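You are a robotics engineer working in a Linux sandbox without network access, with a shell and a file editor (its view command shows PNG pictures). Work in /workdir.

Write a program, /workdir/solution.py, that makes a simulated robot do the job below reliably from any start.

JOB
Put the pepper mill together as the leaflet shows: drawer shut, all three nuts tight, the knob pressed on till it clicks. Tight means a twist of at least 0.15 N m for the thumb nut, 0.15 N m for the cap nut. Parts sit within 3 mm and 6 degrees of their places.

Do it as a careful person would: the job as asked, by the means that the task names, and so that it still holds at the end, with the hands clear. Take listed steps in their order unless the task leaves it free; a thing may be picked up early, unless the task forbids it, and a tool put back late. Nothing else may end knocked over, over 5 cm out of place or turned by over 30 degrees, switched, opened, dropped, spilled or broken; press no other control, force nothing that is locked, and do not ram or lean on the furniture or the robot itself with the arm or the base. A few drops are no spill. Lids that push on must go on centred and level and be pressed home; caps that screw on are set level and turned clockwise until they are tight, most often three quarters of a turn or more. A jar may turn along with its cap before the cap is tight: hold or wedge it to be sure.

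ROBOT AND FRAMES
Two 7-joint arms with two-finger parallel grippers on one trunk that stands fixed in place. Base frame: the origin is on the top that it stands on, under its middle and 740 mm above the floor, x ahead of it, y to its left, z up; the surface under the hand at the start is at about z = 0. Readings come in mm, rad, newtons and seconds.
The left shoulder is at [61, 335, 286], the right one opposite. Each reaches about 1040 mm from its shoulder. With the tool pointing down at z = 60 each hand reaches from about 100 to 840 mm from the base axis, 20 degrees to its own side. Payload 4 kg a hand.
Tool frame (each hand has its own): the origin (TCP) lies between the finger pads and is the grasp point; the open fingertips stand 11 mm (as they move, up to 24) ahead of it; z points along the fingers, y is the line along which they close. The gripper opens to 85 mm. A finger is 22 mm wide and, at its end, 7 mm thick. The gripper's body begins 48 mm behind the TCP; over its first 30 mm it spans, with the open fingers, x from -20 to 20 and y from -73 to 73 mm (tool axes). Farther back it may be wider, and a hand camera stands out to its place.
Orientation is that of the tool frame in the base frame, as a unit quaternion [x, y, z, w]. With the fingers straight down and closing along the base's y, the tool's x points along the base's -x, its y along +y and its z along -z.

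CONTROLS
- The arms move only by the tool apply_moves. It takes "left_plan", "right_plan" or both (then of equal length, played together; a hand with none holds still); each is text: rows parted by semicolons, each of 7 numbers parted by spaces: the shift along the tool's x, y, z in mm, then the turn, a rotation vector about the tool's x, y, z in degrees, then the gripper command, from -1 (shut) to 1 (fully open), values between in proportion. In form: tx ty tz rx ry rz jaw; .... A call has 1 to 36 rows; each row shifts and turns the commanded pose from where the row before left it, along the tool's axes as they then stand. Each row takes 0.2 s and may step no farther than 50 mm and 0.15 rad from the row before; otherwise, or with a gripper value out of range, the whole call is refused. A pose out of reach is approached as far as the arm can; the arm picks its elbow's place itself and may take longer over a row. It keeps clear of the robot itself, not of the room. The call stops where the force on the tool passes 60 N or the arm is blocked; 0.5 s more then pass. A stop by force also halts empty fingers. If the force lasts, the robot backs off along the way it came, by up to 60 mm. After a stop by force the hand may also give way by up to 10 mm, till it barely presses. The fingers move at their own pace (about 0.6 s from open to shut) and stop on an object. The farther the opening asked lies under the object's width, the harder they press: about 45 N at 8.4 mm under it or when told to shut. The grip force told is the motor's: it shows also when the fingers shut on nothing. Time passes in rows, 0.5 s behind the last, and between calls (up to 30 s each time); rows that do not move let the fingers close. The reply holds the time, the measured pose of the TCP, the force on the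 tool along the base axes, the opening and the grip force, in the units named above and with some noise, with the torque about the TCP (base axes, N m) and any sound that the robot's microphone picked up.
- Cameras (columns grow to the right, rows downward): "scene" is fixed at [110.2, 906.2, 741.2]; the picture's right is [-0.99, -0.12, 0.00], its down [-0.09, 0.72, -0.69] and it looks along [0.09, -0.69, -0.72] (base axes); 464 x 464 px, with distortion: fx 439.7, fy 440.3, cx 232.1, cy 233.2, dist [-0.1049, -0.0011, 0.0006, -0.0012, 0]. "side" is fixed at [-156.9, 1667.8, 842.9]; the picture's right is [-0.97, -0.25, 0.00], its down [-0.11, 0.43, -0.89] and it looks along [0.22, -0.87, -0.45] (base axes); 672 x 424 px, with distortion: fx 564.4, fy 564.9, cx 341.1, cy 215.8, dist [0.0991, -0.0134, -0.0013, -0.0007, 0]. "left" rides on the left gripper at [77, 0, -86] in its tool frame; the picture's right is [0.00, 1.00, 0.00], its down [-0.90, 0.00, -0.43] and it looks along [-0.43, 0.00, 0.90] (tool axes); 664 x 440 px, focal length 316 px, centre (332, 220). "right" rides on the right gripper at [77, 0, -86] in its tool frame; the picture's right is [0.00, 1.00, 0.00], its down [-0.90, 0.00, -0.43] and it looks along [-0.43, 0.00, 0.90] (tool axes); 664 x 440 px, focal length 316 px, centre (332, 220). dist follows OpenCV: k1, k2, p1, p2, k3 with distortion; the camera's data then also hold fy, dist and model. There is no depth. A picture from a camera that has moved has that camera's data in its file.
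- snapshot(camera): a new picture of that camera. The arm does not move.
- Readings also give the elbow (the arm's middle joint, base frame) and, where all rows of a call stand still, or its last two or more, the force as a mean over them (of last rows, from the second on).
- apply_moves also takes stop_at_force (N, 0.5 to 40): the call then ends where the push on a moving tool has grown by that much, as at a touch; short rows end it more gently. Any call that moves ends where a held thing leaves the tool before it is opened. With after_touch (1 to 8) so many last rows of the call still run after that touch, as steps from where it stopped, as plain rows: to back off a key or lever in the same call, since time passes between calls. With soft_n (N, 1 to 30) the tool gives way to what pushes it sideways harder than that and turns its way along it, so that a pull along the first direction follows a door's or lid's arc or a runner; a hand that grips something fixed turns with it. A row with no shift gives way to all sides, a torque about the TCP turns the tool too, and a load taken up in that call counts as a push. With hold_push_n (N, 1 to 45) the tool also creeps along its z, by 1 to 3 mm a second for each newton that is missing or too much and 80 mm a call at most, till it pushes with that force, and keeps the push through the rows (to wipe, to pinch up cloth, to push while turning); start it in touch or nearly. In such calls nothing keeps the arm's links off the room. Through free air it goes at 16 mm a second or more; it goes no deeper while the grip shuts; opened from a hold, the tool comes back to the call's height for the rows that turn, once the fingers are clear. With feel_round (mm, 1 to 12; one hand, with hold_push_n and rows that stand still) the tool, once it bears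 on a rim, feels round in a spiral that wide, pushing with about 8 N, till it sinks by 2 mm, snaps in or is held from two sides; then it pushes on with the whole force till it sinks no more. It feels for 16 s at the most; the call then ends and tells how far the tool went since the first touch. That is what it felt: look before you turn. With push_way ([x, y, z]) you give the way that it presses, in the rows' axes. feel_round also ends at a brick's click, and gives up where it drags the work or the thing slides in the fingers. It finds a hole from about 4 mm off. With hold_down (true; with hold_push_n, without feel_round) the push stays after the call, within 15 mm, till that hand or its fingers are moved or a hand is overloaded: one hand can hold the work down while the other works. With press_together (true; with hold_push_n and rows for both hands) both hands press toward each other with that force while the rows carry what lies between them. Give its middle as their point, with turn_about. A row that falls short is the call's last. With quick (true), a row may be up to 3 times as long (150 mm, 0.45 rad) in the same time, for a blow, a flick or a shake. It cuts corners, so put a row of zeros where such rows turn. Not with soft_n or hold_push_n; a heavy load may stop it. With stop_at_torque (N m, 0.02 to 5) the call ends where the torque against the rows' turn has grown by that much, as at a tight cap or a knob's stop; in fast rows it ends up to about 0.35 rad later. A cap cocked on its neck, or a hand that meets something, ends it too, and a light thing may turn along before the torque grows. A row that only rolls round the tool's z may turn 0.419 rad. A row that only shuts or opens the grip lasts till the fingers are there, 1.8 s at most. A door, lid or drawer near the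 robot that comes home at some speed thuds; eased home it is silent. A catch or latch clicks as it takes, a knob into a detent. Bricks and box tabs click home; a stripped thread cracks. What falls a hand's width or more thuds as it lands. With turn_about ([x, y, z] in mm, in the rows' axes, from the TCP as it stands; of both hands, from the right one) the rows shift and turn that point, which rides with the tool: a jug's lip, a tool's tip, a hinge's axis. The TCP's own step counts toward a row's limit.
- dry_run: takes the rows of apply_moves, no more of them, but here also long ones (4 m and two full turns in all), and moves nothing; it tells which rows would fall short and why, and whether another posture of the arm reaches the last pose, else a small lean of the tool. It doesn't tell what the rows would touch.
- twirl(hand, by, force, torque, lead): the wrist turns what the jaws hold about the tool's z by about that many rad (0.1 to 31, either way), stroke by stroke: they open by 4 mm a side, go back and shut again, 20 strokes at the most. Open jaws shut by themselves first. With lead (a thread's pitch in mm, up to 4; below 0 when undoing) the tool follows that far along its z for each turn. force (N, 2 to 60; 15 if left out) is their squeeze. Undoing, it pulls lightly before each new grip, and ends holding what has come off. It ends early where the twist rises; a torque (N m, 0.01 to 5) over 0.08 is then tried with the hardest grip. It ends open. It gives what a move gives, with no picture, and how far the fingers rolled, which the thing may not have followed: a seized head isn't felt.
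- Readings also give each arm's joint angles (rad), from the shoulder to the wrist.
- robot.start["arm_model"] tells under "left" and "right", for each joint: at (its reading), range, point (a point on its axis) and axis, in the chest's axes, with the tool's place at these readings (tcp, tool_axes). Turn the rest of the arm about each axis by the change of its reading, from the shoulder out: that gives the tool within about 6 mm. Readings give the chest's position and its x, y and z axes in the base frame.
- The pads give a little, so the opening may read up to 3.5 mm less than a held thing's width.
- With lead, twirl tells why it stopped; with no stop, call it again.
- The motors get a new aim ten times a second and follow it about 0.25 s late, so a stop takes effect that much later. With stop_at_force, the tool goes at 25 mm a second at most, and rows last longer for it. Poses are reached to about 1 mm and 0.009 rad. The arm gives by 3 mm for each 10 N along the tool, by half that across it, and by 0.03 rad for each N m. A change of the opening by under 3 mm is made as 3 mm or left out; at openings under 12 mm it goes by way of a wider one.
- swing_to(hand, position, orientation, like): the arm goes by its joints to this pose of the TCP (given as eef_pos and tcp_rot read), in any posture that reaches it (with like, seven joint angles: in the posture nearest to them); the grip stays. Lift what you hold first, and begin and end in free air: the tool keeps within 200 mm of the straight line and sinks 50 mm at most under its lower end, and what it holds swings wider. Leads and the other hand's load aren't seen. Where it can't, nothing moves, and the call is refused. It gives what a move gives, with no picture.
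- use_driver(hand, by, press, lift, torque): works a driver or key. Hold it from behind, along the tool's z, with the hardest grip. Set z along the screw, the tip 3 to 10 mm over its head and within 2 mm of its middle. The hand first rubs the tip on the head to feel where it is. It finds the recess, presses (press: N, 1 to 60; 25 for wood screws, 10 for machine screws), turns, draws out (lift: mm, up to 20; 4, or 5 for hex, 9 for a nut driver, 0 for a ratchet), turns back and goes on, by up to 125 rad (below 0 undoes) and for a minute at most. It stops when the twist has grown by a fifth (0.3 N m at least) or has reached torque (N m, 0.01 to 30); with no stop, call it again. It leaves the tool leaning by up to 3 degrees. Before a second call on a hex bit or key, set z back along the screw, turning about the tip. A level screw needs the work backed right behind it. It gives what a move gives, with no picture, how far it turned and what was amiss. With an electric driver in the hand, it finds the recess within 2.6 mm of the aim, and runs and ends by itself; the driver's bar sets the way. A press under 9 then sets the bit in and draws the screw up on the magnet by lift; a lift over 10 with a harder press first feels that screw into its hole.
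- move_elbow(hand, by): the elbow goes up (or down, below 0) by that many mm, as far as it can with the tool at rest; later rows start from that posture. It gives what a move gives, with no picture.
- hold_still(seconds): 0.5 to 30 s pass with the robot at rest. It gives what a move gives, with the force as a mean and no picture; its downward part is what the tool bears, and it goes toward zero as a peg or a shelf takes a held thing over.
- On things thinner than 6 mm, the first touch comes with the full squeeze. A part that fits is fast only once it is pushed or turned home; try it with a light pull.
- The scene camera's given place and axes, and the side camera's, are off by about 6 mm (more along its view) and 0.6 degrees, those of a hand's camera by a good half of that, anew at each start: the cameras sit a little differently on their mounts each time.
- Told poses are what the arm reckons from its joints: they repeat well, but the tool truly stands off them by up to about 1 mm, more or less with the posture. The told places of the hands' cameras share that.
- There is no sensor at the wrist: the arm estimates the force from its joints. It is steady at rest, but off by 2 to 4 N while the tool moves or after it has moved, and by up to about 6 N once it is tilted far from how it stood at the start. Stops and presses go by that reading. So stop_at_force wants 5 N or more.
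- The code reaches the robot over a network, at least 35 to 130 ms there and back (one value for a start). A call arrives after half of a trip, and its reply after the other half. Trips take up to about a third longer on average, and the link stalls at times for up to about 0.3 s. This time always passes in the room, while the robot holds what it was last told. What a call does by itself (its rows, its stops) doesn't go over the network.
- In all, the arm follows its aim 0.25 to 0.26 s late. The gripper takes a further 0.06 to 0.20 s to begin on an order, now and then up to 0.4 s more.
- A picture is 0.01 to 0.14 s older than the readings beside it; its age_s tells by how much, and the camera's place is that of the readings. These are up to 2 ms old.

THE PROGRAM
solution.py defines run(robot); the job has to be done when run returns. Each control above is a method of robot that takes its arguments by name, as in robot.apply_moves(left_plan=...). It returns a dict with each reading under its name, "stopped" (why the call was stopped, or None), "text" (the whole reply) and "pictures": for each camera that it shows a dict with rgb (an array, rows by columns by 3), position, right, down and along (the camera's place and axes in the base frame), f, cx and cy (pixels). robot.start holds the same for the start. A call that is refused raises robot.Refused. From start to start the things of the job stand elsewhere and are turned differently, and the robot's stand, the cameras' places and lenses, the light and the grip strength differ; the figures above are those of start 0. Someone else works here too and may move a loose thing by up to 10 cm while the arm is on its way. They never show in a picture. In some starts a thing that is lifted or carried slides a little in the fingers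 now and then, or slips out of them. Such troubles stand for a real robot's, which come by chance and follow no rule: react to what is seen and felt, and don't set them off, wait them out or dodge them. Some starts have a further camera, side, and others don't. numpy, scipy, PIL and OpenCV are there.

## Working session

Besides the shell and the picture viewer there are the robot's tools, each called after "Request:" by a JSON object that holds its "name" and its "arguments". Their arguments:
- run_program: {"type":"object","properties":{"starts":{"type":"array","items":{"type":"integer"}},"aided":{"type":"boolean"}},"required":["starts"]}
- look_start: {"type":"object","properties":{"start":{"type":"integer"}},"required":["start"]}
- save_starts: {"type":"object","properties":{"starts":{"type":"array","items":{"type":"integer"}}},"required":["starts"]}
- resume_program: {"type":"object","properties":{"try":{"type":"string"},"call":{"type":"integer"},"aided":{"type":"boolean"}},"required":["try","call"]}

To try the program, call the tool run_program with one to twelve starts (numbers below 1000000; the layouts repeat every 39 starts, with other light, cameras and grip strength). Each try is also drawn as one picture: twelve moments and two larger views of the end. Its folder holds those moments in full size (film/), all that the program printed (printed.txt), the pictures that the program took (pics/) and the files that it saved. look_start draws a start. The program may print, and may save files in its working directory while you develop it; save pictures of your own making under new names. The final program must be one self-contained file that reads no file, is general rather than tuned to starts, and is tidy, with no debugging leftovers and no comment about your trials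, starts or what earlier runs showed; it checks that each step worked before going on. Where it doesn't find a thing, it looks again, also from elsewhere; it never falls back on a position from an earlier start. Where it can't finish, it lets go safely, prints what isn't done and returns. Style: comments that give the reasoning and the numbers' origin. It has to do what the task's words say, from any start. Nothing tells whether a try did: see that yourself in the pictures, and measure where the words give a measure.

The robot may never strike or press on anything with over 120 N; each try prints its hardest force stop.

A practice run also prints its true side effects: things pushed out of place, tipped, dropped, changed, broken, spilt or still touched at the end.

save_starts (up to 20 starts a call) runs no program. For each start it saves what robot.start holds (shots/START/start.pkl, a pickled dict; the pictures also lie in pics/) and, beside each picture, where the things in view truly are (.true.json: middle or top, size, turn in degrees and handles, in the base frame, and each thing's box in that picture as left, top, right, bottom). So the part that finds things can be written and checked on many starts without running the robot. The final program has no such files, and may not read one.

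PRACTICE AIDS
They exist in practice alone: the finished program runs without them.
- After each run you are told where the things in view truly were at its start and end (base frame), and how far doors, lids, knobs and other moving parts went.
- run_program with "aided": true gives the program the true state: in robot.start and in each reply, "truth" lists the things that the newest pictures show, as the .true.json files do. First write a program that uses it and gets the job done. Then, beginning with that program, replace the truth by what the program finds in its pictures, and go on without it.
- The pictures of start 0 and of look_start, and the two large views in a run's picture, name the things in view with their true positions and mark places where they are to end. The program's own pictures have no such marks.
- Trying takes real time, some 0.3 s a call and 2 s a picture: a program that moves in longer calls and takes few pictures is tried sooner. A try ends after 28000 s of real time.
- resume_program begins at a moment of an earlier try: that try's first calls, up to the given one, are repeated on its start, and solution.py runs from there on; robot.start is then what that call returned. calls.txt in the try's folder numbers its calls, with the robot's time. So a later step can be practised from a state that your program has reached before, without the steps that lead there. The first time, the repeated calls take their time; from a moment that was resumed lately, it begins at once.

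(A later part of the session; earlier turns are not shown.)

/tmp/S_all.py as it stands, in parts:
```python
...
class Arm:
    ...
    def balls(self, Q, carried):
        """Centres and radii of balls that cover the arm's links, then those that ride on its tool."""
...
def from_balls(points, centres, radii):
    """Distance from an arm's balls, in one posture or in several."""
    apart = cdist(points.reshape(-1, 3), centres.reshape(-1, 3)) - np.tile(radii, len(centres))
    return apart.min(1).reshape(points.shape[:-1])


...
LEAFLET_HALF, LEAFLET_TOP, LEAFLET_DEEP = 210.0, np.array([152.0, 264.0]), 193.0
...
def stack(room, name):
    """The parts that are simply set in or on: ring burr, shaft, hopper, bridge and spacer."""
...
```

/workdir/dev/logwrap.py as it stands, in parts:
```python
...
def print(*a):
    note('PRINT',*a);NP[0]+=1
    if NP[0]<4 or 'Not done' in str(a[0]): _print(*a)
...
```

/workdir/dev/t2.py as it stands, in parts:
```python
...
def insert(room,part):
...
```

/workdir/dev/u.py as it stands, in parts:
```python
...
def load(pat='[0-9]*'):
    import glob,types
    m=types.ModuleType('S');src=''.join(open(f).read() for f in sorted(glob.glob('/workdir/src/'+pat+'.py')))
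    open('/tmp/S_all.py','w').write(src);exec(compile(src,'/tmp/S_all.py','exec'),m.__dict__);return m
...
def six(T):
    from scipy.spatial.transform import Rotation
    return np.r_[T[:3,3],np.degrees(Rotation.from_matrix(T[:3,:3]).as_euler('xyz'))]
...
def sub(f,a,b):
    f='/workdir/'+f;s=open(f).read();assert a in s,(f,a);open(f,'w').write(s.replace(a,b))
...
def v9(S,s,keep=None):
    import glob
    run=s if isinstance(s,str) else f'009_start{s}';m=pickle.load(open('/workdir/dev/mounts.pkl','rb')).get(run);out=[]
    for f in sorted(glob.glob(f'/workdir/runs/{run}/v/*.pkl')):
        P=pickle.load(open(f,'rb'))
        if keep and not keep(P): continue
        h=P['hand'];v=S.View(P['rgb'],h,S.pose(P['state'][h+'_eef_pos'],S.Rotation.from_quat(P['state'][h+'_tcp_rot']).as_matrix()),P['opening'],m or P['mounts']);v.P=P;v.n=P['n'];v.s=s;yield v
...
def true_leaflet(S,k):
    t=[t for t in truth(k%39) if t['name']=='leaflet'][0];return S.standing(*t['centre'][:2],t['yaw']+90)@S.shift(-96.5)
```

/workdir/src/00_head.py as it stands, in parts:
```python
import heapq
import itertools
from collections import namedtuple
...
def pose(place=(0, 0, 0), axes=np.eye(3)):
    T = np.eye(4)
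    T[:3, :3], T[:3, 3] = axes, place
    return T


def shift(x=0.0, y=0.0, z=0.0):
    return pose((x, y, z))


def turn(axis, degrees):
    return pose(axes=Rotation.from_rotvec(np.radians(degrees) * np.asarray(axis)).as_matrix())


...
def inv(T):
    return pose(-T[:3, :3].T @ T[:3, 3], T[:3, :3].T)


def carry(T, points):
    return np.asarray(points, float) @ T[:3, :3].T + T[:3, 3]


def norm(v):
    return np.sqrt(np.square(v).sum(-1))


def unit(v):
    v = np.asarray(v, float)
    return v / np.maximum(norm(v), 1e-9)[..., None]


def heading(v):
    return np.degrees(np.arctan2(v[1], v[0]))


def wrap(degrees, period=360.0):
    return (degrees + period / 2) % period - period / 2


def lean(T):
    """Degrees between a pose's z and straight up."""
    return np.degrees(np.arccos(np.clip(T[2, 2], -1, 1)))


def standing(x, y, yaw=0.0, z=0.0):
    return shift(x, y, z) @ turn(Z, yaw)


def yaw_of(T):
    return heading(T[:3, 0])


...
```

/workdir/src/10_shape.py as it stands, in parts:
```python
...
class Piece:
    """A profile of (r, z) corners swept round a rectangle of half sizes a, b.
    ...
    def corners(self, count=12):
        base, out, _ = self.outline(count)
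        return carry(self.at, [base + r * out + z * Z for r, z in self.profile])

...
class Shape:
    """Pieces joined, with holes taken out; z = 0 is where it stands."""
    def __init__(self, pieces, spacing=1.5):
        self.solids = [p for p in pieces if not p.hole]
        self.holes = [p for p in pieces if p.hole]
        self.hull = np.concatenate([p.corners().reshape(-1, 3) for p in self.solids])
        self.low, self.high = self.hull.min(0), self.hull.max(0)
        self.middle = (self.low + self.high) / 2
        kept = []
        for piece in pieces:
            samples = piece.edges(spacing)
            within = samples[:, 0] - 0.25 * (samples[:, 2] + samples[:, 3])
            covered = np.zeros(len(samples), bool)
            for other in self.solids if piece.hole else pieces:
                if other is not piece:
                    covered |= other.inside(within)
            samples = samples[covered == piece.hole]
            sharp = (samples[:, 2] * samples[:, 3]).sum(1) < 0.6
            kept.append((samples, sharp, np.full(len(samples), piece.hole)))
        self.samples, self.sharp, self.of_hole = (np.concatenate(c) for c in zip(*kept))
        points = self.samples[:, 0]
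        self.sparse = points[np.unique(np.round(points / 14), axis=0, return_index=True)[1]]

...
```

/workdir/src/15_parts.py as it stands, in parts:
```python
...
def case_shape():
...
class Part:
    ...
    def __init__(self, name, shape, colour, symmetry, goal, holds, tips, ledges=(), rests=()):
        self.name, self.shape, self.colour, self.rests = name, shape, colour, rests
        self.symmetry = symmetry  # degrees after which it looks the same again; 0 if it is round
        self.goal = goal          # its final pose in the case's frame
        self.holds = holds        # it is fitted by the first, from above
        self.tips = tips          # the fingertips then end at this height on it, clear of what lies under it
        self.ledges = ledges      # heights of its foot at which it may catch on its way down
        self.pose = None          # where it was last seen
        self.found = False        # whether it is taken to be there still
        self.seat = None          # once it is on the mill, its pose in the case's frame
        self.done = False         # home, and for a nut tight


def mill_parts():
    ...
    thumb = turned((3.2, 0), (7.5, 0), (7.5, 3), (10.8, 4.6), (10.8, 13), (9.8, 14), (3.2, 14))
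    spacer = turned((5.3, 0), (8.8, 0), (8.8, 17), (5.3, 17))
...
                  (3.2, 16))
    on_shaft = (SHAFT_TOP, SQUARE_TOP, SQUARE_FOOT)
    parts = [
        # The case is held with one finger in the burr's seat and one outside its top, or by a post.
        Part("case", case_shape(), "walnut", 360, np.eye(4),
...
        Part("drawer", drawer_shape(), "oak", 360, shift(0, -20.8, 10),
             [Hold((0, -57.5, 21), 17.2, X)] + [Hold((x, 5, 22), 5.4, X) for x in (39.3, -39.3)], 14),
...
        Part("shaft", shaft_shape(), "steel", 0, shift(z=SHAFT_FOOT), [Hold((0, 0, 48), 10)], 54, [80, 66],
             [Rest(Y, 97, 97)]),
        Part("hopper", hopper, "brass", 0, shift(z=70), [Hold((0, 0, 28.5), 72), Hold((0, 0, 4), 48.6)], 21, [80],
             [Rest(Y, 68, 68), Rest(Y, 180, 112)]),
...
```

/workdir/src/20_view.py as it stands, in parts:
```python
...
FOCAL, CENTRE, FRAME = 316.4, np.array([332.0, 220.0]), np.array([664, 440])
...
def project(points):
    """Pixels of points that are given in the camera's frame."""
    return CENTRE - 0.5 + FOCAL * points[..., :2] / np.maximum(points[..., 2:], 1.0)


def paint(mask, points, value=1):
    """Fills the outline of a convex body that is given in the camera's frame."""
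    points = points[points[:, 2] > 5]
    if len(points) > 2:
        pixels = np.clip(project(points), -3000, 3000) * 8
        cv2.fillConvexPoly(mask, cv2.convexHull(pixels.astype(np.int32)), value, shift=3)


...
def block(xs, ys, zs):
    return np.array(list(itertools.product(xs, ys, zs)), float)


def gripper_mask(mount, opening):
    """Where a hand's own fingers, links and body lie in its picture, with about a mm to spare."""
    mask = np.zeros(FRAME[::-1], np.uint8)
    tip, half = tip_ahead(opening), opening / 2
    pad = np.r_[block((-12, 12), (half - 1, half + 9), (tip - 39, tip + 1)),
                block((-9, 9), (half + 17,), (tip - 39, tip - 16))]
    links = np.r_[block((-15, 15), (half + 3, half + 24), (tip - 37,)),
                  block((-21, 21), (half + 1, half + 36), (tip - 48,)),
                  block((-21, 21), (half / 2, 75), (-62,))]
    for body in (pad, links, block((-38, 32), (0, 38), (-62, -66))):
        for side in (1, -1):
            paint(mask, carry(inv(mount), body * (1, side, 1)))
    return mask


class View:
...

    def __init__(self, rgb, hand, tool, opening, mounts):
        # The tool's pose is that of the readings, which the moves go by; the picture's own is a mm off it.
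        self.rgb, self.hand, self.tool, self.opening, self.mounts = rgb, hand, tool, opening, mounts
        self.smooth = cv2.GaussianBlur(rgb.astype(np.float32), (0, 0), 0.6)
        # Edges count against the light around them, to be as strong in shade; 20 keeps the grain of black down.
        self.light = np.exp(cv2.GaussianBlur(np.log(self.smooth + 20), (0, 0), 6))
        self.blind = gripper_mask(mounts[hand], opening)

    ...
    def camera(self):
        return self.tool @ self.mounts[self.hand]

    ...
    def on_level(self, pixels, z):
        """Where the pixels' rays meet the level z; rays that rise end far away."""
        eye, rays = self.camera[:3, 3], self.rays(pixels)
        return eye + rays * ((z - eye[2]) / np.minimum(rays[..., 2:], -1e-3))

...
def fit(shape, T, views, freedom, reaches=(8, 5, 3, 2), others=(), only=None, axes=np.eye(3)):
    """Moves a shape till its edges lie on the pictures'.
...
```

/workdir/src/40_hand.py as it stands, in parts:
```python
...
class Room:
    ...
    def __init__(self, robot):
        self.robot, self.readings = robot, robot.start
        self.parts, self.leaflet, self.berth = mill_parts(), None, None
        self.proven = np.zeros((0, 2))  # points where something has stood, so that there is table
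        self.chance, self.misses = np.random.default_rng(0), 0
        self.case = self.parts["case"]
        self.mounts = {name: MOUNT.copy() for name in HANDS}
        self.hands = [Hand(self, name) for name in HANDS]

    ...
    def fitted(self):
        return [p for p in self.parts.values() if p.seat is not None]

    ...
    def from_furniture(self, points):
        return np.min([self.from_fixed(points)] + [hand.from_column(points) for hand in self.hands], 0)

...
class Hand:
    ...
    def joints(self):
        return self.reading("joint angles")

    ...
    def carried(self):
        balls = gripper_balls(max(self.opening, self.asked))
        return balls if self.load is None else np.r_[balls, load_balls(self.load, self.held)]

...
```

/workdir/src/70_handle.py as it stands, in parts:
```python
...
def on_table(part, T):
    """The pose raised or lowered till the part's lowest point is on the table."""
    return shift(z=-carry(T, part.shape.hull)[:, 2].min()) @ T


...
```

```bash
cd /workdir; python - <<'E'
import sys;sys.path.insert(0,'dev')
from u import *
sub('src/00_head.py','import heapq\n','import copy\nimport heapq\n')
sub('src/10_shape.py','''        self.hull = np.concatenate([p.corners().reshape(-1, 3) for p in self.solids])
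''','''        # Neighbouring rings of corners span convex slabs, which together give its silhouette.
        self.slabs = [np.r_[a, b] for rings in (p.corners() for p in self.solids) for a, b in zip(rings, rings[1:])
                      if norm((a - b).mean(0)) > 0.5]
        self.hull = np.concatenate([p.corners().reshape(-1, 3) for p in self.solids])
''')
sub('src/10_shape.py','''        kept = []
''','''        cells = self.low + (self.high - self.low) * (np.indices((24, 24, 24)).reshape(3, -1).T + 0.5) / 24
        self.bulk = cells[self.inside(cells)].mean(0)
        self.radius = norm(self.hull - self.bulk).max()
        kept = []
''')
f='src/15_parts.py'
sub(f,'case_shape(), "walnut"','case_shape(), "warm"');sub(f,'"oak"','"warm"');sub(f,'"walnut"','"wood"')
sub(f,'''        self.seat = None ''','''        self.seen_from = np.inf   # mm from which that was; a nearer picture tells it better
        self.fallen = False       # it may lie in any way, till a look from all sides has settled that
        self.seat = None ''')
sub('src/20_view.py','''    def __init__(self, rgb, hand, tool, opening, mounts):
        # The tool's pose is that of the readings, which the moves go by; the picture's own is a mm off it.
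        self.rgb, self.hand, self.tool, self.opening, self.mounts = rgb, hand, tool, opening, mounts
''','''    def __init__(self, rgb, hand, tool, opening, mounts):
        # The tool's pose is that of the readings, which the moves go by; the picture's own is a mm off it.
        self.rgb, self.hand, self.tool, self.mounts = rgb, hand, tool, mounts
''')
sub('src/20_view.py','''def paint(mask, points, value=1):
    """Fills the outline of a convex body that is given in the camera's frame."""
    points = points[points[:, 2] > 5]
    if len(points) > 2:
        pixels = np.clip(project(points), -3000, 3000) * 8
        cv2.fillConvexPoly(mask, cv2.convexHull(pixels.astype(np.int32)), value, shift=3)
''','''def paint(mask, bodies, M, corner=0.0, zoom=1.0):
    """Fills the outlines of convex bodies, which M brings into the camera's frame; the mask may be a cut-out."""
    for body in bodies:
        points = carry(M, body)
        pixels = np.clip((project(points[points[:, 2] > 5]) - corner) * zoom, -3000, 3000)
        if len(pixels) > 2:
            cv2.fillConvexPoly(mask, cv2.convexHull((pixels * 8).astype(np.int32)), 1, shift=3)
    return mask
''')
sub('src/20_view.py','''    mask = np.zeros(FRAME[::-1], np.uint8)
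    tip,''','''    tip,''')
sub('src/20_view.py','''    for body in (pad, links, block((-38, 32), (0, 38), (-62, -66))):
        for side in (1, -1):
            paint(mask, carry(inv(mount), body * (1, side, 1)))
    return mask
''','''    bodies = [body * (1, side, 1) for body in (pad, links, block((-38, 32), (0, 38), (-62, -66))) for side in (1, -1)]
    return paint(np.zeros(FRAME[::-1], np.uint8), bodies, inv(mount))
''')
sub('src/40_hand.py','''        self.hands = [Hand''','''        self.tables = {}  # the table's colour in each hand's camera
        self.hands = [Hand''')
E
cat > src/50_spot.py <<'E'


# ----------------------------------------------------------------------------
# Telling the things in a picture
# ----------------------------------------------------------------------------

def tones(view):
    """For each pixel the logs of red over green, of green over blue, and of green."""
    red, green, blue = np.moveaxis(np.log(cv2.GaussianBlur(view.smooth, (0, 0), 0.7) + 6), -1, 0)
    return np.stack([red - green, green - blue, green], -1)


def table_tone(view):
    """Of the large bright stretches in a view from high up, table, wall and paper, the table is the warmest."""
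    seen = tones(view)[view.blind == 0]
    seen = seen[seen[:, 2] > np.percentile(seen[:, 2], 85) - 0.7]
    warmth = seen[:, 0] + seen[:, 1]
    levels = np.arange(-0.3, 0.9, 0.01)
    counts = ndimage.gaussian_filter1d(np.histogram(warmth, levels)[0].astype(float), 2)
    peaks = (counts == ndimage.maximum_filter1d(counts, 21)) & (counts > 0.15 * counts.max())
    return np.median(seen[np.abs(warmth - levels[:-1][peaks][-1]) < 0.07], 0)


def colours(view, table):
    """Which pixels may be of each colour. Taken against the table's, they hold under any light and cast."""
    own = tones(view)
    red, yellow, bright = np.moveaxis(own - table, -1, 0)
    # Darkness counts against the middle value of the 80 mm around, which follows the arms' wide shadows.
    width = int(np.clip(40 * FOCAL / view.camera[2, 3], 15, 100)) * 2 + 1
    dark = np.log(cv2.medianBlur(np.ascontiguousarray(view.rgb[..., 1]), width) + 6.0) - own[..., 2]
    # Grey lies at red -0.12 and yellow -0.22. Steel mirrors the table: it is a little darker, or it shines grey.
    plain, grey = (red < 0.055) & (red > -0.2) & (yellow < 0.12), -red - yellow
    wood, brass = (red > 0.075) & (red - yellow < 0.38) & (yellow < 2.3 * red), (yellow > 0.2) & (yellow > 2.3 * red)
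    return {"table": (np.abs(red) < 0.075) & (np.abs(yellow) < 0.12), "paper": (grey > 0.16) & (bright > -0.5),
            "wood": wood, "brass": brass, "warm": wood | brass, "print": dark > 0.25,
            "red": (red > 0.22) & (red - yellow > 0.38), "blue": (red < -0.15) & (yellow < -0.3),
            "black": plain & (dark > 0.2) & (dark + 1.5 * grey > 0.65),
            "steel": plain & (dark + 1.5 * grey < 1.2) & ((dark > 0.15) | (grey > 0.12))}


def find_leaflet(room, views):
    """Where a sheet of its size has print on it, a white margin, and the table before and beside its foot."""
    def sheet(ys, ups):  # mm across it, and up its slope
        return np.array([(up * run[0], y, up * run[1]) for y in ys for up in ups])

    run, half, length = unit(LEAFLET_TOP), LEAFLET_HALF, norm(LEAFLET_TOP)
    across, low = np.linspace(15 - half, half - 15, 8), (20, 50, 80, 110)
    within = np.r_[sheet(across, [12]), sheet((12 - half, half - 12), low)]
    beside = np.r_[block([-14], across, [0]), sheet((-14 - half, half + 14), low)]
    printed = sheet(np.linspace(30 - half, half - 30, 4), (30, length / 2, length - 30))
    places = block(np.arange(100, 800, 14), np.arange(-560, 561, 14), [0])
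    yaws = np.arange(-72, 73, 4)
    scores = np.zeros((len(yaws), len(places)))
    for view in views:
        found = {name: mask.astype(np.float32) for name, mask in colours(view, room.tables[view.hand]).items()}
        paper, table = (cv2.blur(found[name], (9, 9)) for name in ("paper", "table"))
        ink = np.minimum(cv2.blur(found["print"], (41, 41)) * 12, 1) * (cv2.blur(found["paper"], (41, 41)) > 0.3)
        for points, image in ((within, paper - 0.5), (beside, table - 0.5), (printed, 1.5 * ink - 0.75)):
            image = np.pad((image * (view.blind == 0))[1:-1, 1:-1], 1)  # what doesn't show counts neither way
            for score, yaw in zip(scores, yaws):
                pixels = view.pixels(places[:, None] + carry(turn(Z, yaw), points))
                col, row = np.clip(pixels, 0, FRAME - 1).astype(int).T
                score += image[row, col].sum(0)
    k, place = np.unravel_index(scores.argmax(), scores.shape)
    board = Piece([(0, -1), (0.01, -1), (0.01, 1), (0, 1)], length / 2, half,
                  turn(Y, -heading(run)) @ shift(length / 2))
    T, share = fit(Shape([board], 8), standing(*places[place, :2], yaws[k]), views, (15, 15, 0, 0, 0, 4), (14, 10, 8))
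    LOGS.append((scores.max(), share, scores, places, yaws))
    return T if scores.max() > 14 else None
LOGS=[]


def bodies_on(room, part, T):
    """The shapes that are fitted on a part, and their poses if it stands in that pose."""
    return [(p.shape, T @ p.seat) for p in room.fitted() if part is room.case]


def on_table(part, T):
    """The pose raised or lowered till the part's lowest point is on the table."""
    return shift(z=-carry(T, part.shape.hull)[:, 2].min()) @ T


def likest(part, T, like):
    """Of the poses that look the same as T, that nearest to another. The case's back looks much like its front."""
    off, period = yaw_of(inv(T) @ like), 180 if part.name == "case" else part.symmetry
    return T @ turn(Z, off - wrap(off, period) if period else off)


class Scan:
    """A picture sorted by colour, in which the robot, the leaflet and the parts already told are blanked out."""
    SIZE, RADIUS, SLIDE = 64, 22, 14  # pixels of a stencil, of the part in it, and by which it is slid about

    def __init__(self, room, view):
        self.room, self.view = room, copy.copy(view)
        self.colours = colours(view, room.tables[view.hand])
        eye = view.camera[:3, 3]
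        ends = view.on_level(np.moveaxis(np.mgrid[4:FRAME[1]:8, 4:FRAME[0]:8][::-1], 0, -1), 0)
        way = ends[:, :, None] + (eye - ends)[:, :, None] * np.linspace(0.01, 0.9, 20)[:, None]
        other = next(hand for hand in room.hands if hand.name != view.hand)
        gaps = np.minimum(room.from_furniture(way),
                          from_balls(way, *other.arm.balls(other.joints[None], other.carried())))
        hidden = (gaps.min(-1) < 1) | (norm(ends - eye) > 800)
        self.view.blind = view.blind | cv2.resize(hidden.astype(np.uint8), tuple(FRAME))
        for hand in room.hands:
            if hand.load:
                self.cover(hand.load, hand.tool @ hand.held)

    def cover(self, part, T):
        mask = np.zeros_like(self.view.blind)
        for shape, place in [(part.shape, T), *bodies_on(self.room, part, T)]:
            paint(mask, shape.slabs, inv(self.view.camera) @ place)
        self.view.blind |= cv2.dilate(mask, np.ones((5, 5), np.uint8))

    def stencil(self, part, T):
        """A part's silhouette and a band round it, and a function that cuts the same piece from a picture."""
        M = inv(self.view.camera) @ T
        middle = project(carry(M, part.shape.bulk))
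        zoom = self.RADIUS / np.abs(project(carry(M, part.shape.hull)) - middle).max()
        corner = middle - self.SIZE / 2 / zoom

        def cut(image, rim=0):
            warp = np.c_[np.eye(2) * zoom, rim - corner * zoom]
            return cv2.warpAffine(image, warp, (self.SIZE + 2 * rim,) * 2)

        inside = paint(np.zeros((self.SIZE, self.SIZE), np.uint8), part.shape.slabs, M, corner, zoom)
        band = cv2.dilate(inside, cv2.getStructuringElement(cv2.MORPH_ELLIPSE, (11, 11))) - inside
        inside = cv2.erode(inside, np.ones((2, 2), np.uint8))
        return inside / np.float32(max(inside.sum(), 1)), band / np.float32(max(band.sum(), 1)), cut, zoom

    def blobs(self, part):
        """Pixels at which there is a patch of a part's colour and about its size, with table near by."""
        def blurred(name, mm):
            small = cv2.resize((self.colours[name] & (self.view.blind == 0)).astype(np.float32), None, fx=0.25,
                               fy=0.25, interpolation=cv2.INTER_AREA)
            return cv2.GaussianBlur(small, (0, 0), mm * FOCAL / self.view.camera[2, 3] / 4)

        size = 0.42 * norm(part.shape.high - part.shape.low)[()] / 2 if part.symmetry else 0.6 * part.shape.high[0]
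        patch = blurred(part.colour, size) - 0.7 * blurred(part.colour, 2 * size)
        peaks = (patch == ndimage.maximum_filter(patch, 5)) & (patch > 0.07) & (blurred("table", 2 * size) > 0.12)
        return (np.argwhere(peaks)[np.argsort(-patch[peaks])][:, ::-1] * 4 + 1.5)[:3 if part.symmetry else 8]

    def guesses(self, part, rest):
        """The few poses in which a part's silhouette, slid and turned about those patches, covers its colour best."""
        view, bulk, found = self.view, part.shape.bulk, []
        image = ((self.colours[part.colour] - 0.5) * (view.blind == 0)).astype(np.float32)
        lying = on_table(part, turn(rest.axis, rest.tipped) @ pose(-bulk))
        level = carry(lying, bulk)[2]
        period = (180 if part is self.room.case else part.symmetry) if rest.tipped % 180 == 0 else 360
        for pixel, yaw in itertools.product(self.blobs(part), range(0, period or 1, 10 if part.shape.radius > 40 else 20)):
            inside, band, cut, zoom = self.stencil(part, standing(*view.on_level(pixel, level)[:2], yaw) @ lying)
            match = cv2.matchTemplate(cut(image, self.SLIDE), inside - band, cv2.TM_CCORR)
            _, score, _, at = cv2.minMaxLoc(match)
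            place = view.on_level(pixel + (np.array(at) - self.SLIDE) / zoom, level)
            found.append((score, yaw, place))
        kept = []
        for score, yaw, place in sorted(found, key=lambda f: -f[0]):
            if score > max(0.25, kept[0][0] - 0.2 if kept else 0) and all(
                    abs(wrap(yaw - y, period or 360)) > 35 or norm(place - p) > part.shape.radius / 2 for _, y, p in kept):
                kept.append((score, yaw, place))
        return [standing(*place[:2], yaw) @ lying for _, yaw, place in kept[:5]]

    def judge(self, part, T):
        """Fits a guess to the edges. Its score is 0 unless edges, colour and the table round it all bear it out."""
        view = self.view
        turns = part.symmetry or 20 < lean(T) < 175
        reach = np.clip(0.12 * part.shape.radius * FOCAL / norm(view.camera[:3, 3] - T[:3, 3]), 3, 14)
        T, edges = fit(part.shape, T, [view], (6, 6, 0, 0, 0, 6 * bool(turns)), np.geomspace(reach, 2, 4).round(),
                       bodies_on(self.room, part, T))
        inside, band, cut, _ = self.stencil(part, T)
        shown = cut(1 - view.blind)
        own, table = (cut(self.colours[name].astype(np.uint8)) * shown for name in (part.colour, "table"))
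        seen, around = (inside * shown).sum(), (band * shown).sum()
        if min(seen, around + 0.15) < 0.6:
            return 0.0, T
        colour = (inside * own).sum() / seen - (band * own).sum() / around
        bare = (band * table).sum() / around
        LOGS.append((part.name, T, edges, colour, bare, seen, around))
        return (edges + colour) * (edges > 0.45 and colour > 0.35 and edges + colour > 1.1 and bare > 0.5), T

    def find(self, part, rests):
        """The pose in which a part shows, or None."""
        guesses = [T for rest in rests for T in self.guesses(part, rest)]
        score, T = max([(0.0, None)] + [self.judge(part, T) for T in guesses], key=lambda judged: judged[0])
        return T


def spot(room, view, parts):
    raise NotImplementedError
E
cat > dev/c4.py <<'E'
from u import *
import time
S=load();ims=[]
class R: tables={}
for s in (0,1,4,8,12,19,27,31):
    V=list(v9(S,s,lambda P:'first_look' in P['stack']))
    for v in V: v.mounts={h:S.MOUNT for h in S.HANDS};R.tables[v.hand]=S.table_tone(v)
    for W in (V,V[:1],V[1:]):
        t=time.time();T=S.find_leaflet(R,W);L=true_leaflet(S,s);m,sh,sc,pl,yw=S.LOGS[-1];far=sc[:,S.norm(pl-L[:3,3])>60].max()
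        print(s,len(W),R.tables[W[-1].hand],None if T is None else six(S.inv(L)@T)[[0,1,5]],np.array([m,far,sh,time.time()-t]))
E
cd dev; python c4.py
```

```text
0 2 [0.08 0.22 4.96] [-0.85  1.95 -0.44] [32.54 21.26  0.21  0.75]
0 1 [0.18 0.27 4.75] [ 3.47 -1.01 -0.84] [14.4  11.23  0.83  0.5 ]
0 1 [0.08 0.22 4.96] [ 0.58  7.   -0.81] [18.72 11.57  0.93  0.51]
1 2 [0.13 0.24 4.83] [0.35 1.36 0.74] [36.73 21.28  0.53  1.01]
1 1 [0.16 0.24 4.78] [-2.    2.4   0.56] [15.4  12.42  0.75  0.35]
1 1 [0.13 0.24 4.83] [ 2.87  2.01 -0.  ] [21.33 11.91  0.82  0.36]
4 2 [0.14 0.26 4.98] [ 2.43 -1.34 -0.12] [26.97 21.63  0.56  0.72]
4 1 [0.13 0.23 5.01] [ 3.31 -3.01  0.26] [16.75 12.94  0.93  0.37]
4 1 [0.14 0.26 4.98] None [11.99 11.69  0.99  0.37]
8 2 [0.12 0.22 4.95] [ 1.46 -2.02  0.42] [31.42 17.56  0.82  0.8 ]
8 1 [0.1  0.22 4.81] None [11.11  7.64  1.    0.37]
8 1 [0.12 0.22 4.95] [ 1.4  -1.65  0.45] [20.31 12.82  0.86  0.37]
12 2 [0.11 0.17 5.06] [ 2.4  -2.91 -0.43] [29.14 15.95  0.71  0.73]
12 1 [0.05 0.15 5.  ] [ 2.15  6.33 -0.56] [20.12 10.66  0.5   0.37]
12 1 [0.11 0.17 5.06] None [10.62  9.9   1.    0.36]
19 2 [0.14 0.23 4.9 ] [-1.86  1.69 -0.64] [27.55 14.81  0.84  0.71]
19 1 [0.15 0.24 4.94] None [9.48 7.6  1.   0.35]
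19 1 [0.14 0.23 4.9 ] [-2.12  0.71 -0.45] [18.11 10.95  0.94  0.36]
27 2 [0.15 0.25 4.86] [-3.53 -2.21  0.76] [25.8  12.79  0.83  0.71]
27 1 [0.16 0.29 4.8 ] None [7.73 6.36 1.   0.35]
27 1 [0.15 0.25 4.86] [-3.76 -1.81  0.87] [19.41 11.37  0.95  0.36]
31 2 [0.03 0.15 4.85] [-1.38 -3.15 -0.11] [31.6  17.99  0.56  0.72]
31 1 [0.12 0.19 4.89] [-3.14 -2.71 -0.85] [17.45 11.9   0.99  0.38]
31 1 [0.03 0.15 4.85] [-0.94 -2.66  0.04] [17.56 10.85  0.38  0.36]
```

```bash
cd /workdir && ls && wc -l src/*.py dev/*.py && cat src/00_head.py src/10_shape.py src/15_parts.py
```

```text
dev
pics
runs
shots
solution.py
src
start0
    84 src/00_head.py
   140 src/10_shape.py
   115 src/15_parts.py
   169 src/20_view.py
   140 src/30_arm.py
   282 src/40_hand.py
   188 src/50_spot.py
   158 src/60_find.py
   216 src/70_handle.py
   430 src/80_steps.py
    42 src/90_run.py
     9 dev/a3.py
    53 dev/base0.py
    36 dev/c1.py
    10 dev/c2.py
     9 dev/c3.py
    10 dev/c4.py
    24 dev/d1.py
    15 dev/d10.py
    22 dev/d11.py
    21 dev/d12.py
    12 dev/d13.py
    27 dev/d14.py
    36 dev/d2.py
    31 dev/d3.py
    28 dev/d4.py
    17 dev/d5.py
    12 dev/d6.py
    16 dev/d7.py
    12 dev/d8.py
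    21 dev/d9.py
    33 dev/dims.py
    29 dev/dims2.py
    20 dev/drawlay.py
    84 dev/fake.py
    38 dev/kin0.py
    13 dev/lay.py
    59 dev/logwrap.py
    13 dev/mont.py
    25 dev/replay.py
     9 dev/show.py
     6 dev/smoke.py
    49 dev/t1.py
    84 dev/t2.py
    41 dev/t3.py
    26 dev/t4.py
    53 dev/t5.py
    69 dev/u.py
    34 dev/why.py
  3070 total
import copy
import heapq
import itertools
from collections import namedtuple
from contextlib import contextmanager

import cv2
import numpy as np
from scipy import ndimage
from scipy.spatial.distance import cdist
from scipy.spatial.transform import Rotation

HANDS = ("left", "right")
X, Y, Z = np.eye(3)


# ----------------------------------------------------------------------------
# Poses: 4 x 4 matrices, in mm and (where given as numbers) degrees
# ----------------------------------------------------------------------------

def pose(place=(0, 0, 0), axes=np.eye(3)):
    T = np.eye(4)
    T[:3, :3], T[:3, 3] = axes, place
    return T


def shift(x=0.0, y=0.0, z=0.0):
    return pose((x, y, z))


def turn(axis, degrees):
    return pose(axes=Rotation.from_rotvec(np.radians(degrees) * np.asarray(axis)).as_matrix())


def nudge(step):
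    """The pose of a small step: three mm and a rotation vector in rad."""
    return pose(step[:3], Rotation.from_rotvec(step[3:]).as_matrix())


def step_of(T):
    return np.r_[T[:3, 3], Rotation.from_matrix(T[:3, :3]).as_rotvec()]


def inv(T):
    return pose(-T[:3, :3].T @ T[:3, 3], T[:3, :3].T)


def carry(T, points):
    return np.asarray(points, float) @ T[:3, :3].T + T[:3, 3]


def norm(v):
    return np.sqrt(np.square(v).sum(-1))


def unit(v):
    v = np.asarray(v, float)
    return v / np.maximum(norm(v), 1e-9)[..., None]


def heading(v):
    return np.degrees(np.arctan2(v[1], v[0]))


def wrap(degrees, period=360.0):
    return (degrees + period / 2) % period - period / 2


def lean(T):
    """Degrees between a pose's z and straight up."""
    return np.degrees(np.arccos(np.clip(T[2, 2], -1, 1)))


def standing(x, y, yaw=0.0, z=0.0):
    return shift(x, y, z) @ turn(Z, yaw)


def yaw_of(T):
    return heading(T[:3, 0])


def tool_down(place, yaw, tilt=0.0):
    """Fingers down, the camera's side of the hand toward the heading yaw; a tilt swings them that way."""
    return pose(place) @ turn(Z, yaw) @ turn(X, 180) @ turn(Y, tilt)


# ----------------------------------------------------------------------------
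# Shapes: what the pictures are compared with
# ----------------------------------------------------------------------------

class Piece:
    """A profile of (r, z) corners swept round a rectangle of half sizes a, b.

    With a = b = 0 that is a turned part, with a thin profile a box. The
    profile runs outward along the bottom, up the outside and back in.
    """
    CELL = 0.1  # mm: the raster of the profile, for the inside test

    def __init__(self, profile, a=0.0, b=0.0, at=np.eye(4), hole=False):
        self.profile, self.half = np.array(profile, float), np.array([a, b])
        self.at, self.back, self.hole = at, inv(at), hole
        self.low = np.array([0.0, self.profile[:, 1].min() - self.CELL])
        cells = np.round((self.profile - self.low) / self.CELL).astype(np.int32)
        self.raster = np.zeros(cells.max(0)[::-1] + 2, np.uint8)
        cv2.fillPoly(self.raster, [cells], 1)

    def inside(self, points):
        p = carry(self.back, points)
        r = norm(np.maximum(np.abs(p[..., :2]) - self.half, 0))
        rows, cols = self.raster.shape
        row = np.clip((p[..., 2] - self.low[1]) / self.CELL + 0.5, 0, rows - 1).astype(int)
        return self.raster[row, np.minimum(r / self.CELL + 0.5, cols - 1).astype(int)] > 0

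    def outline(self, count):
        """Points of the rectangle, the outward way at each, and that of the facet after it."""
        if self.half.any():
            per = 2 if self.profile[:, 0].max() < 0.1 else 5
            angles = np.concatenate([np.linspace(k, k + 1, per) for k in range(4)]) * np.pi / 2
            base = np.repeat([[1, 1], [-1, 1], [-1, -1], [1, -1]], per, 0) * self.half
        else:
            angles = np.arange(count) * 2 * np.pi / count
            base = np.zeros((count, 2))
        between = (angles + np.r_[angles[1:], 2 * np.pi]) / 2
        ways = [np.c_[np.cos(a), np.sin(a), 0 * a] for a in (angles, between)]
        return np.c_[base, 0 * angles], ways[0], ways[1]

    def corners(self, count=12):
        base, out, _ = self.outline(count)
        return carry(self.at, [base + r * out + z * Z for r, z in self.profile])

    def edges(self, spacing):
        """Samples of all facet edges: point, direction and the normals on both sides."""
        count = 4 * int(np.clip(self.profile[:, 0].max() * np.pi / 2 / spacing, 6, 16))
        base, out, facet = self.outline(count)
        rings = [base + r * out + z * Z for r, z in self.profile]
        run = unit(np.roll(self.profile, -1, 0) - self.profile)
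        normals = [dz * facet - dr * Z for dr, dz in run]
        lines = []
        for i, (r, _) in enumerate(self.profile):
            ring, above = rings[i], rings[(i + 1) % len(rings)]
            if r > 0:
                lines += zip(ring, np.roll(ring, -1, 0), normals[i - 1], normals[i])
            if abs(run[i, 1]) > 0.01 and max(r, self.profile[(i + 1) % len(rings), 0]) > 0:
                every = 2 if len(ring) == 8 else 1  # a box's corner is one sharp edge
                lines += list(zip(ring, above, np.roll(normals[i], every, 0), normals[i]))[every - 1::every]
        samples, owed = [], 0.0
        for p, q, n1, n2 in lines:
            owed += norm(q - p) / spacing
            n = max(round(owed), 0)
            owed -= n
            samples += [(p + (q - p) * (k + 0.5) / n, unit(q - p), n1, n2) for k in range(n)]
        samples = np.array(samples) @ self.at[:3, :3].T
        samples[:, 0] += self.at[:3, 3]
        return samples


def box(x0, x1, y0, y1, z0, z1, r=0.0, hole=False):
    """A box, its edges rounded by r."""
    if r:
        arc = [(r * np.sin(a) + 0.01, r - r * np.cos(a)) for a in np.radians([0, 30, 60, 90])]
    else:
        arc = [(0.01, 0)]
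    profile = [(0, z0)] + [(d, z0 + h) for d, h in arc] + [(d, z1 - h) for d, h in arc[::-1]] + [(0, z1)]
    return Piece(profile, (x1 - x0) / 2 - r, (y1 - y0) / 2 - r, shift((x0 + x1) / 2, (y0 + y1) / 2), hole)


def rod(r, z0, z1, x=0.0, hole=False):
    return Piece([(0, z0), (r, z0), (r, z1), (0, z1)], at=shift(x), hole=hole)


class Shape:
    """Pieces joined, with holes taken out; z = 0 is where it stands."""

    def __init__(self, pieces, spacing=1.5):
        self.solids = [p for p in pieces if not p.hole]
        self.holes = [p for p in pieces if p.hole]
        # Neighbouring rings of corners span convex slabs, which together give its silhouette.
        self.slabs = [np.r_[a, b] for rings in (p.corners() for p in self.solids) for a, b in zip(rings, rings[1:])
                      if norm((a - b).mean(0)) > 0.5]
        self.hull = np.concatenate([p.corners().reshape(-1, 3) for p in self.solids])
        self.low, self.high = self.hull.min(0), self.hull.max(0)
        self.middle = (self.low + self.high) / 2
        cells = self.low + (self.high - self.low) * (np.indices((24, 24, 24)).reshape(3, -1).T + 0.5) / 24
        self.bulk = cells[self.inside(cells)].mean(0)
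        self.radius = norm(self.hull - self.bulk).max()
        kept = []
        for piece in pieces:
            samples = piece.edges(spacing)
            within = samples[:, 0] - 0.25 * (samples[:, 2] + samples[:, 3])
            covered = np.zeros(len(samples), bool)
            for other in self.solids if piece.hole else pieces:
                if other is not piece:
                    covered |= other.inside(within)
            samples = samples[covered == piece.hole]
            sharp = (samples[:, 2] * samples[:, 3]).sum(1) < 0.6
            kept.append((samples, sharp, np.full(len(samples), piece.hole)))
        self.samples, self.sharp, self.of_hole = (np.concatenate(c) for c in zip(*kept))
        points = self.samples[:, 0]
        self.sparse = points[np.unique(np.round(points / 14), axis=0, return_index=True)[1]]

    def inside(self, points):
        found = np.any([p.inside(points) for p in self.solids], 0)
        for hole in self.holes:
            found &= ~hole.inside(points)
        return found

    def hides(self, points, eye):
        """Whether the shape stands between each point and the eye (all in its own frame)."""
        way = unit(eye - points) + 1e-9
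        t0, t1 = (self.low - points) / way, (self.high - points) / way
        near = np.maximum(np.minimum(t0, t1).max(1), 1.0)
        far = np.minimum(np.maximum(t0, t1).min(1), norm(eye - points))
        hidden = far > near
        t = near[hidden, None] + (far - near)[hidden, None] * np.linspace(0.01, 0.99, 24) ** 1.5
        hidden[hidden] = self.inside(points[hidden, None] + t[..., None] * way[hidden, None]).any(1)
        return hidden

    def seen_edges(self, eye):
        """Points and directions of the outline and the sharp edges that show from the eye."""
        point, along, n1, n2 = self.samples.transpose(1, 0, 2)
        front1, front2 = ((eye - point) * n1).sum(1) > 0, ((eye - point) * n2).sum(1) > 0
        shown = np.where(self.of_hole, self.sharp, (front1 != front2) | (self.sharp & front1))
        shown[shown] = ~self.hides((point + 0.15 * (n1 + n2))[shown], eye)
        return point[shown], along[shown]


# ----------------------------------------------------------------------------
# The mill: its parts as measured in close pictures, their places as the leaflet shows them
# ----------------------------------------------------------------------------

POST_X, POST_TOP = 46.0, 121.0   # the two threaded posts, in the case's frame
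SHAFT_FOOT, SHAFT_TOP = 56.0, 147.0
SQUARE_FOOT, SQUARE_TOP = 127.0, 136.0  # the shaft's 7 mm square, which takes the crank
CRANK_REACH = 68.0               # from the square hole to the knob's pin
RUN_DOWN = 6.0                   # a nut rests this high on its thread's first turn; the pitch is 1 mm


def case_shape():
    posts = [Piece([(0, 70), (6.9, 70), (6.9, 73.2), (2.9, 73.2), (2.9, 119.5), (1.8, POST_TOP), (0, POST_TOP)],
                   at=shift(x)) for x in (-POST_X, POST_X)]
    seat = Piece([(0, 51.7), (15.9, 51.7), (15.9, 57.8), (20.9, 57.8), (20.9, 70), (0, 70)], hole=True)
    return Shape([box(-62, 62, -62, 62, 0, 10, 2), box(-55, -43, -55, 55, 10, 52), box(43, 55, -55, 55, 10, 52),
                  box(-44, 44, 43, 55, 10, 52), box(-59, 59, -59, 59, 52, 70),
                  seat, rod(23.7, 69.6, 70, hole=True)] + posts, 2.5)


def drawer_shape():
    wall = [(0, 0), (3.4, 0), (4.8, 0.6), (5.4, 2), (5.4, 33.2), (5.1, 34.2), (4.4, 34.9), (3.4, 35.2), (2, 35.2),
            (1, 34.9), (0.3, 34.2), (0.11, 33.2), (0.11, 4), (0, 4)]
    knob = [(0, 42), (4.2, 42), (4.2, 51), (8.6, 51), (8.6, 60.5), (7.1, 62), (0, 62)]
    return Shape([Piece(wall, 36.6, 42.7, shift(0, 13.9)), box(-49, 49, -42, -34.2, 0, 39.6, 2),
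                  Piece(knob, at=shift(z=21) @ turn(X, 90))], 2.5)


def shaft_shape():
    """The square is drawn round: it is too small and shiny to be seen, and is felt for instead."""
    return turned((0, 0), (12.5, 0), (13.5, 1), (13.5, 6), (6, 23), (5, 25), (5, 72), (3.9, 72), (3.9, 81),
                  (3, 81), (3, 90), (2, 91), (0, 91))


def bridge_shape():
    return Shape([box(-56.5, 56.5, -10.9, 10.9, 0, 10), rod(5.6, 0, 10, hole=True),
                  rod(3.8, 0, 10, POST_X, hole=True), rod(3.8, 0, 10, -POST_X, hole=True)])


def crank_shape():
    return Shape([box(-11, 11, -11, 11, 0, 9), box(10, CRANK_REACH, -7, 7, 0, 8.9), rod(10, 0, 9, CRANK_REACH),
                  rod(3, 9, 24, CRANK_REACH), box(-3.9, 3.9, -3.9, 3.9, 0, 9, hole=True)], 1.2)


def turned(*profile):
    return Shape([Piece(profile)], 1.2 if max(profile)[0] < 15 else 1.8)


# A place for the fingers: the middle of where they touch, the width there, and the line along which
# they close (None: any line across a turned part).
Hold = namedtuple("Hold", "point width across", defaults=[None])

# A way to lie on the table after a fall: tipped about an own axis by so many degrees. Turned back
# by the second angle and let go, the part comes to stand, or at least to lie on its side.
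Rest = namedtuple("Rest", "axis tipped back")
UPRIGHT, ON_SIDE, ON_HEAD = Rest(Y, 0, 0), Rest(Y, 90, 90), Rest(Y, 180, 90)


class Part:
    """One loose part: what it is like, where it belongs and where it was last seen."""

    def __init__(self, name, shape, colour, symmetry, goal, holds, tips, ledges=(), rests=()):
        self.name, self.shape, self.colour, self.rests = name, shape, colour, rests
        self.symmetry = symmetry  # degrees after which it looks the same again; 0 if it is round
        self.goal = goal          # its final pose in the case's frame
        self.holds = holds        # it is fitted by the first, from above
        self.tips = tips          # the fingertips then end at this height on it, clear of what lies under it
        self.ledges = ledges      # heights of its foot at which it may catch on its way down
        self.pose = None          # where it was last seen
        self.found = False        # whether it is taken to be there still
        self.seen_from = np.inf   # mm from which that was; a nearer picture tells it better
        self.fallen = False       # it may lie in any way, till a look from all sides has settled that
        self.seat = None          # once it is on the mill, its pose in the case's frame
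        self.done = False         # home, and for a nut tight


def mill_parts():
    """The parts by name, in the leaflet's order."""
    ring = turned((14.4, 0), (19.6, 0), (20, 1), (20, 19), (19.1, 22), (16.6, 22), (14.4, 8))
    hopper = turned((20.7, 0), (24.3, 0), (24.3, 11), (34, 27.6), (35.3, 28), (35.7, 28.8), (35.5, 29.4),
                    (35.1, 29.8), (34.5, 30), (33.7, 29.6), (33.3, 28.8), (20.5, 12))
    thumb = turned((3.2, 0), (7.5, 0), (7.5, 3), (10.8, 4.6), (10.8, 13), (9.8, 14), (3.2, 14))
    spacer = turned((5.3, 0), (8.8, 0), (8.8, 17), (5.3, 17))
    cap = turned((3.3, 0), (8.1, 0), (10.8, 2.8), (10.8, 12.5), (8.4, 17), (4, 18.7), (0, 19), (0, 13), (3.3, 13))
    knob = turned((3.2, 0), (7.5, 0), (7.5, 2), (12.9, 12.4), (12.9, 22.8), (11, 26), (6.5, 30), (0, 30), (0, 16),
                  (3.2, 16))
    on_shaft = (SHAFT_TOP, SQUARE_TOP, SQUARE_FOOT)
    parts = [
        # The case is held with one finger in the burr's seat and one outside its top, or by a post.
        Part("case", case_shape(), "warm", 360, np.eye(4),
             [Hold((0, y, 65), 41.8, Y) for y in (38.1, -38.1)] + [Hold((x, 0, 88), 6, X) for x in (46, -46)], 60),
        Part("drawer", drawer_shape(), "warm", 360, shift(0, -20.8, 10),
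             [Hold((0, -57.5, 21), 17.2, X)] + [Hold((x, 5, 22), 5.4, X) for x in (39.3, -39.3)], 14),
        Part("ring burr", ring, "steel", 0, shift(z=58), [Hold((0, 0, 11), 40)], 12, [70], [ON_SIDE, ON_HEAD]),
        Part("shaft", shaft_shape(), "steel", 0, shift(z=SHAFT_FOOT), [Hold((0, 0, 48), 10)], 54, [80, 66],
             [Rest(Y, 97, 97)]),
        Part("hopper", hopper, "brass", 0, shift(z=70), [Hold((0, 0, 28.5), 72), Hold((0, 0, 4), 48.6)], 21, [80],
             [Rest(Y, 68, 68), Rest(Y, 180, 112)]),
        Part("bridge", bridge_shape(), "black", 180, shift(z=100),
             [Hold((x, 0, 6), 22, Y) for x in (0, 45, -45)] + [Hold((20, 0, 5), 10, Z)],
             2, [*on_shaft, POST_TOP], [Rest(X, 90, 45)]),
        *(Part(f"thumb nut {k}", thumb, "brass", 0, shift(x, 0, 110), [Hold((0, 0, 9), 21.8)], 4.5, [POST_TOP],
               [ON_SIDE, ON_HEAD]) for k, x in ((1, POST_X), (2, -POST_X))),
        Part("spacer", spacer, "blue", 0, shift(z=110), [Hold((0, 0, 8.5), 17.8)], 3, on_shaft, [ON_SIDE]),
        Part("crank", crank_shape(), "red", 360, shift(z=SQUARE_FOOT),
             [Hold((0, 0, 5), 22, Y), Hold((35, 0, 5), 14, Y), Hold((35, 0, 4.5), 9, Z), Hold((CRANK_REACH, 0, 17), 6)],
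             1.8, on_shaft[:2], [Rest(X, 90, 45), Rest(-X, 90, 45), Rest(Y, 169, 98)]),
        Part("cap nut", cap, "black", 0, shift(z=SQUARE_TOP), [Hold((0, 0, 8), 21.8)], 4, [SHAFT_TOP],
             [ON_SIDE, ON_HEAD]),
        Part("knob", knob, "wood", 0, shift(CRANK_REACH, 0, SQUARE_TOP), [Hold((0, 0, 17), 26)], 9, [151],
             [ON_SIDE, ON_HEAD]),
    ]
    return {part.name: part for part in parts}
```

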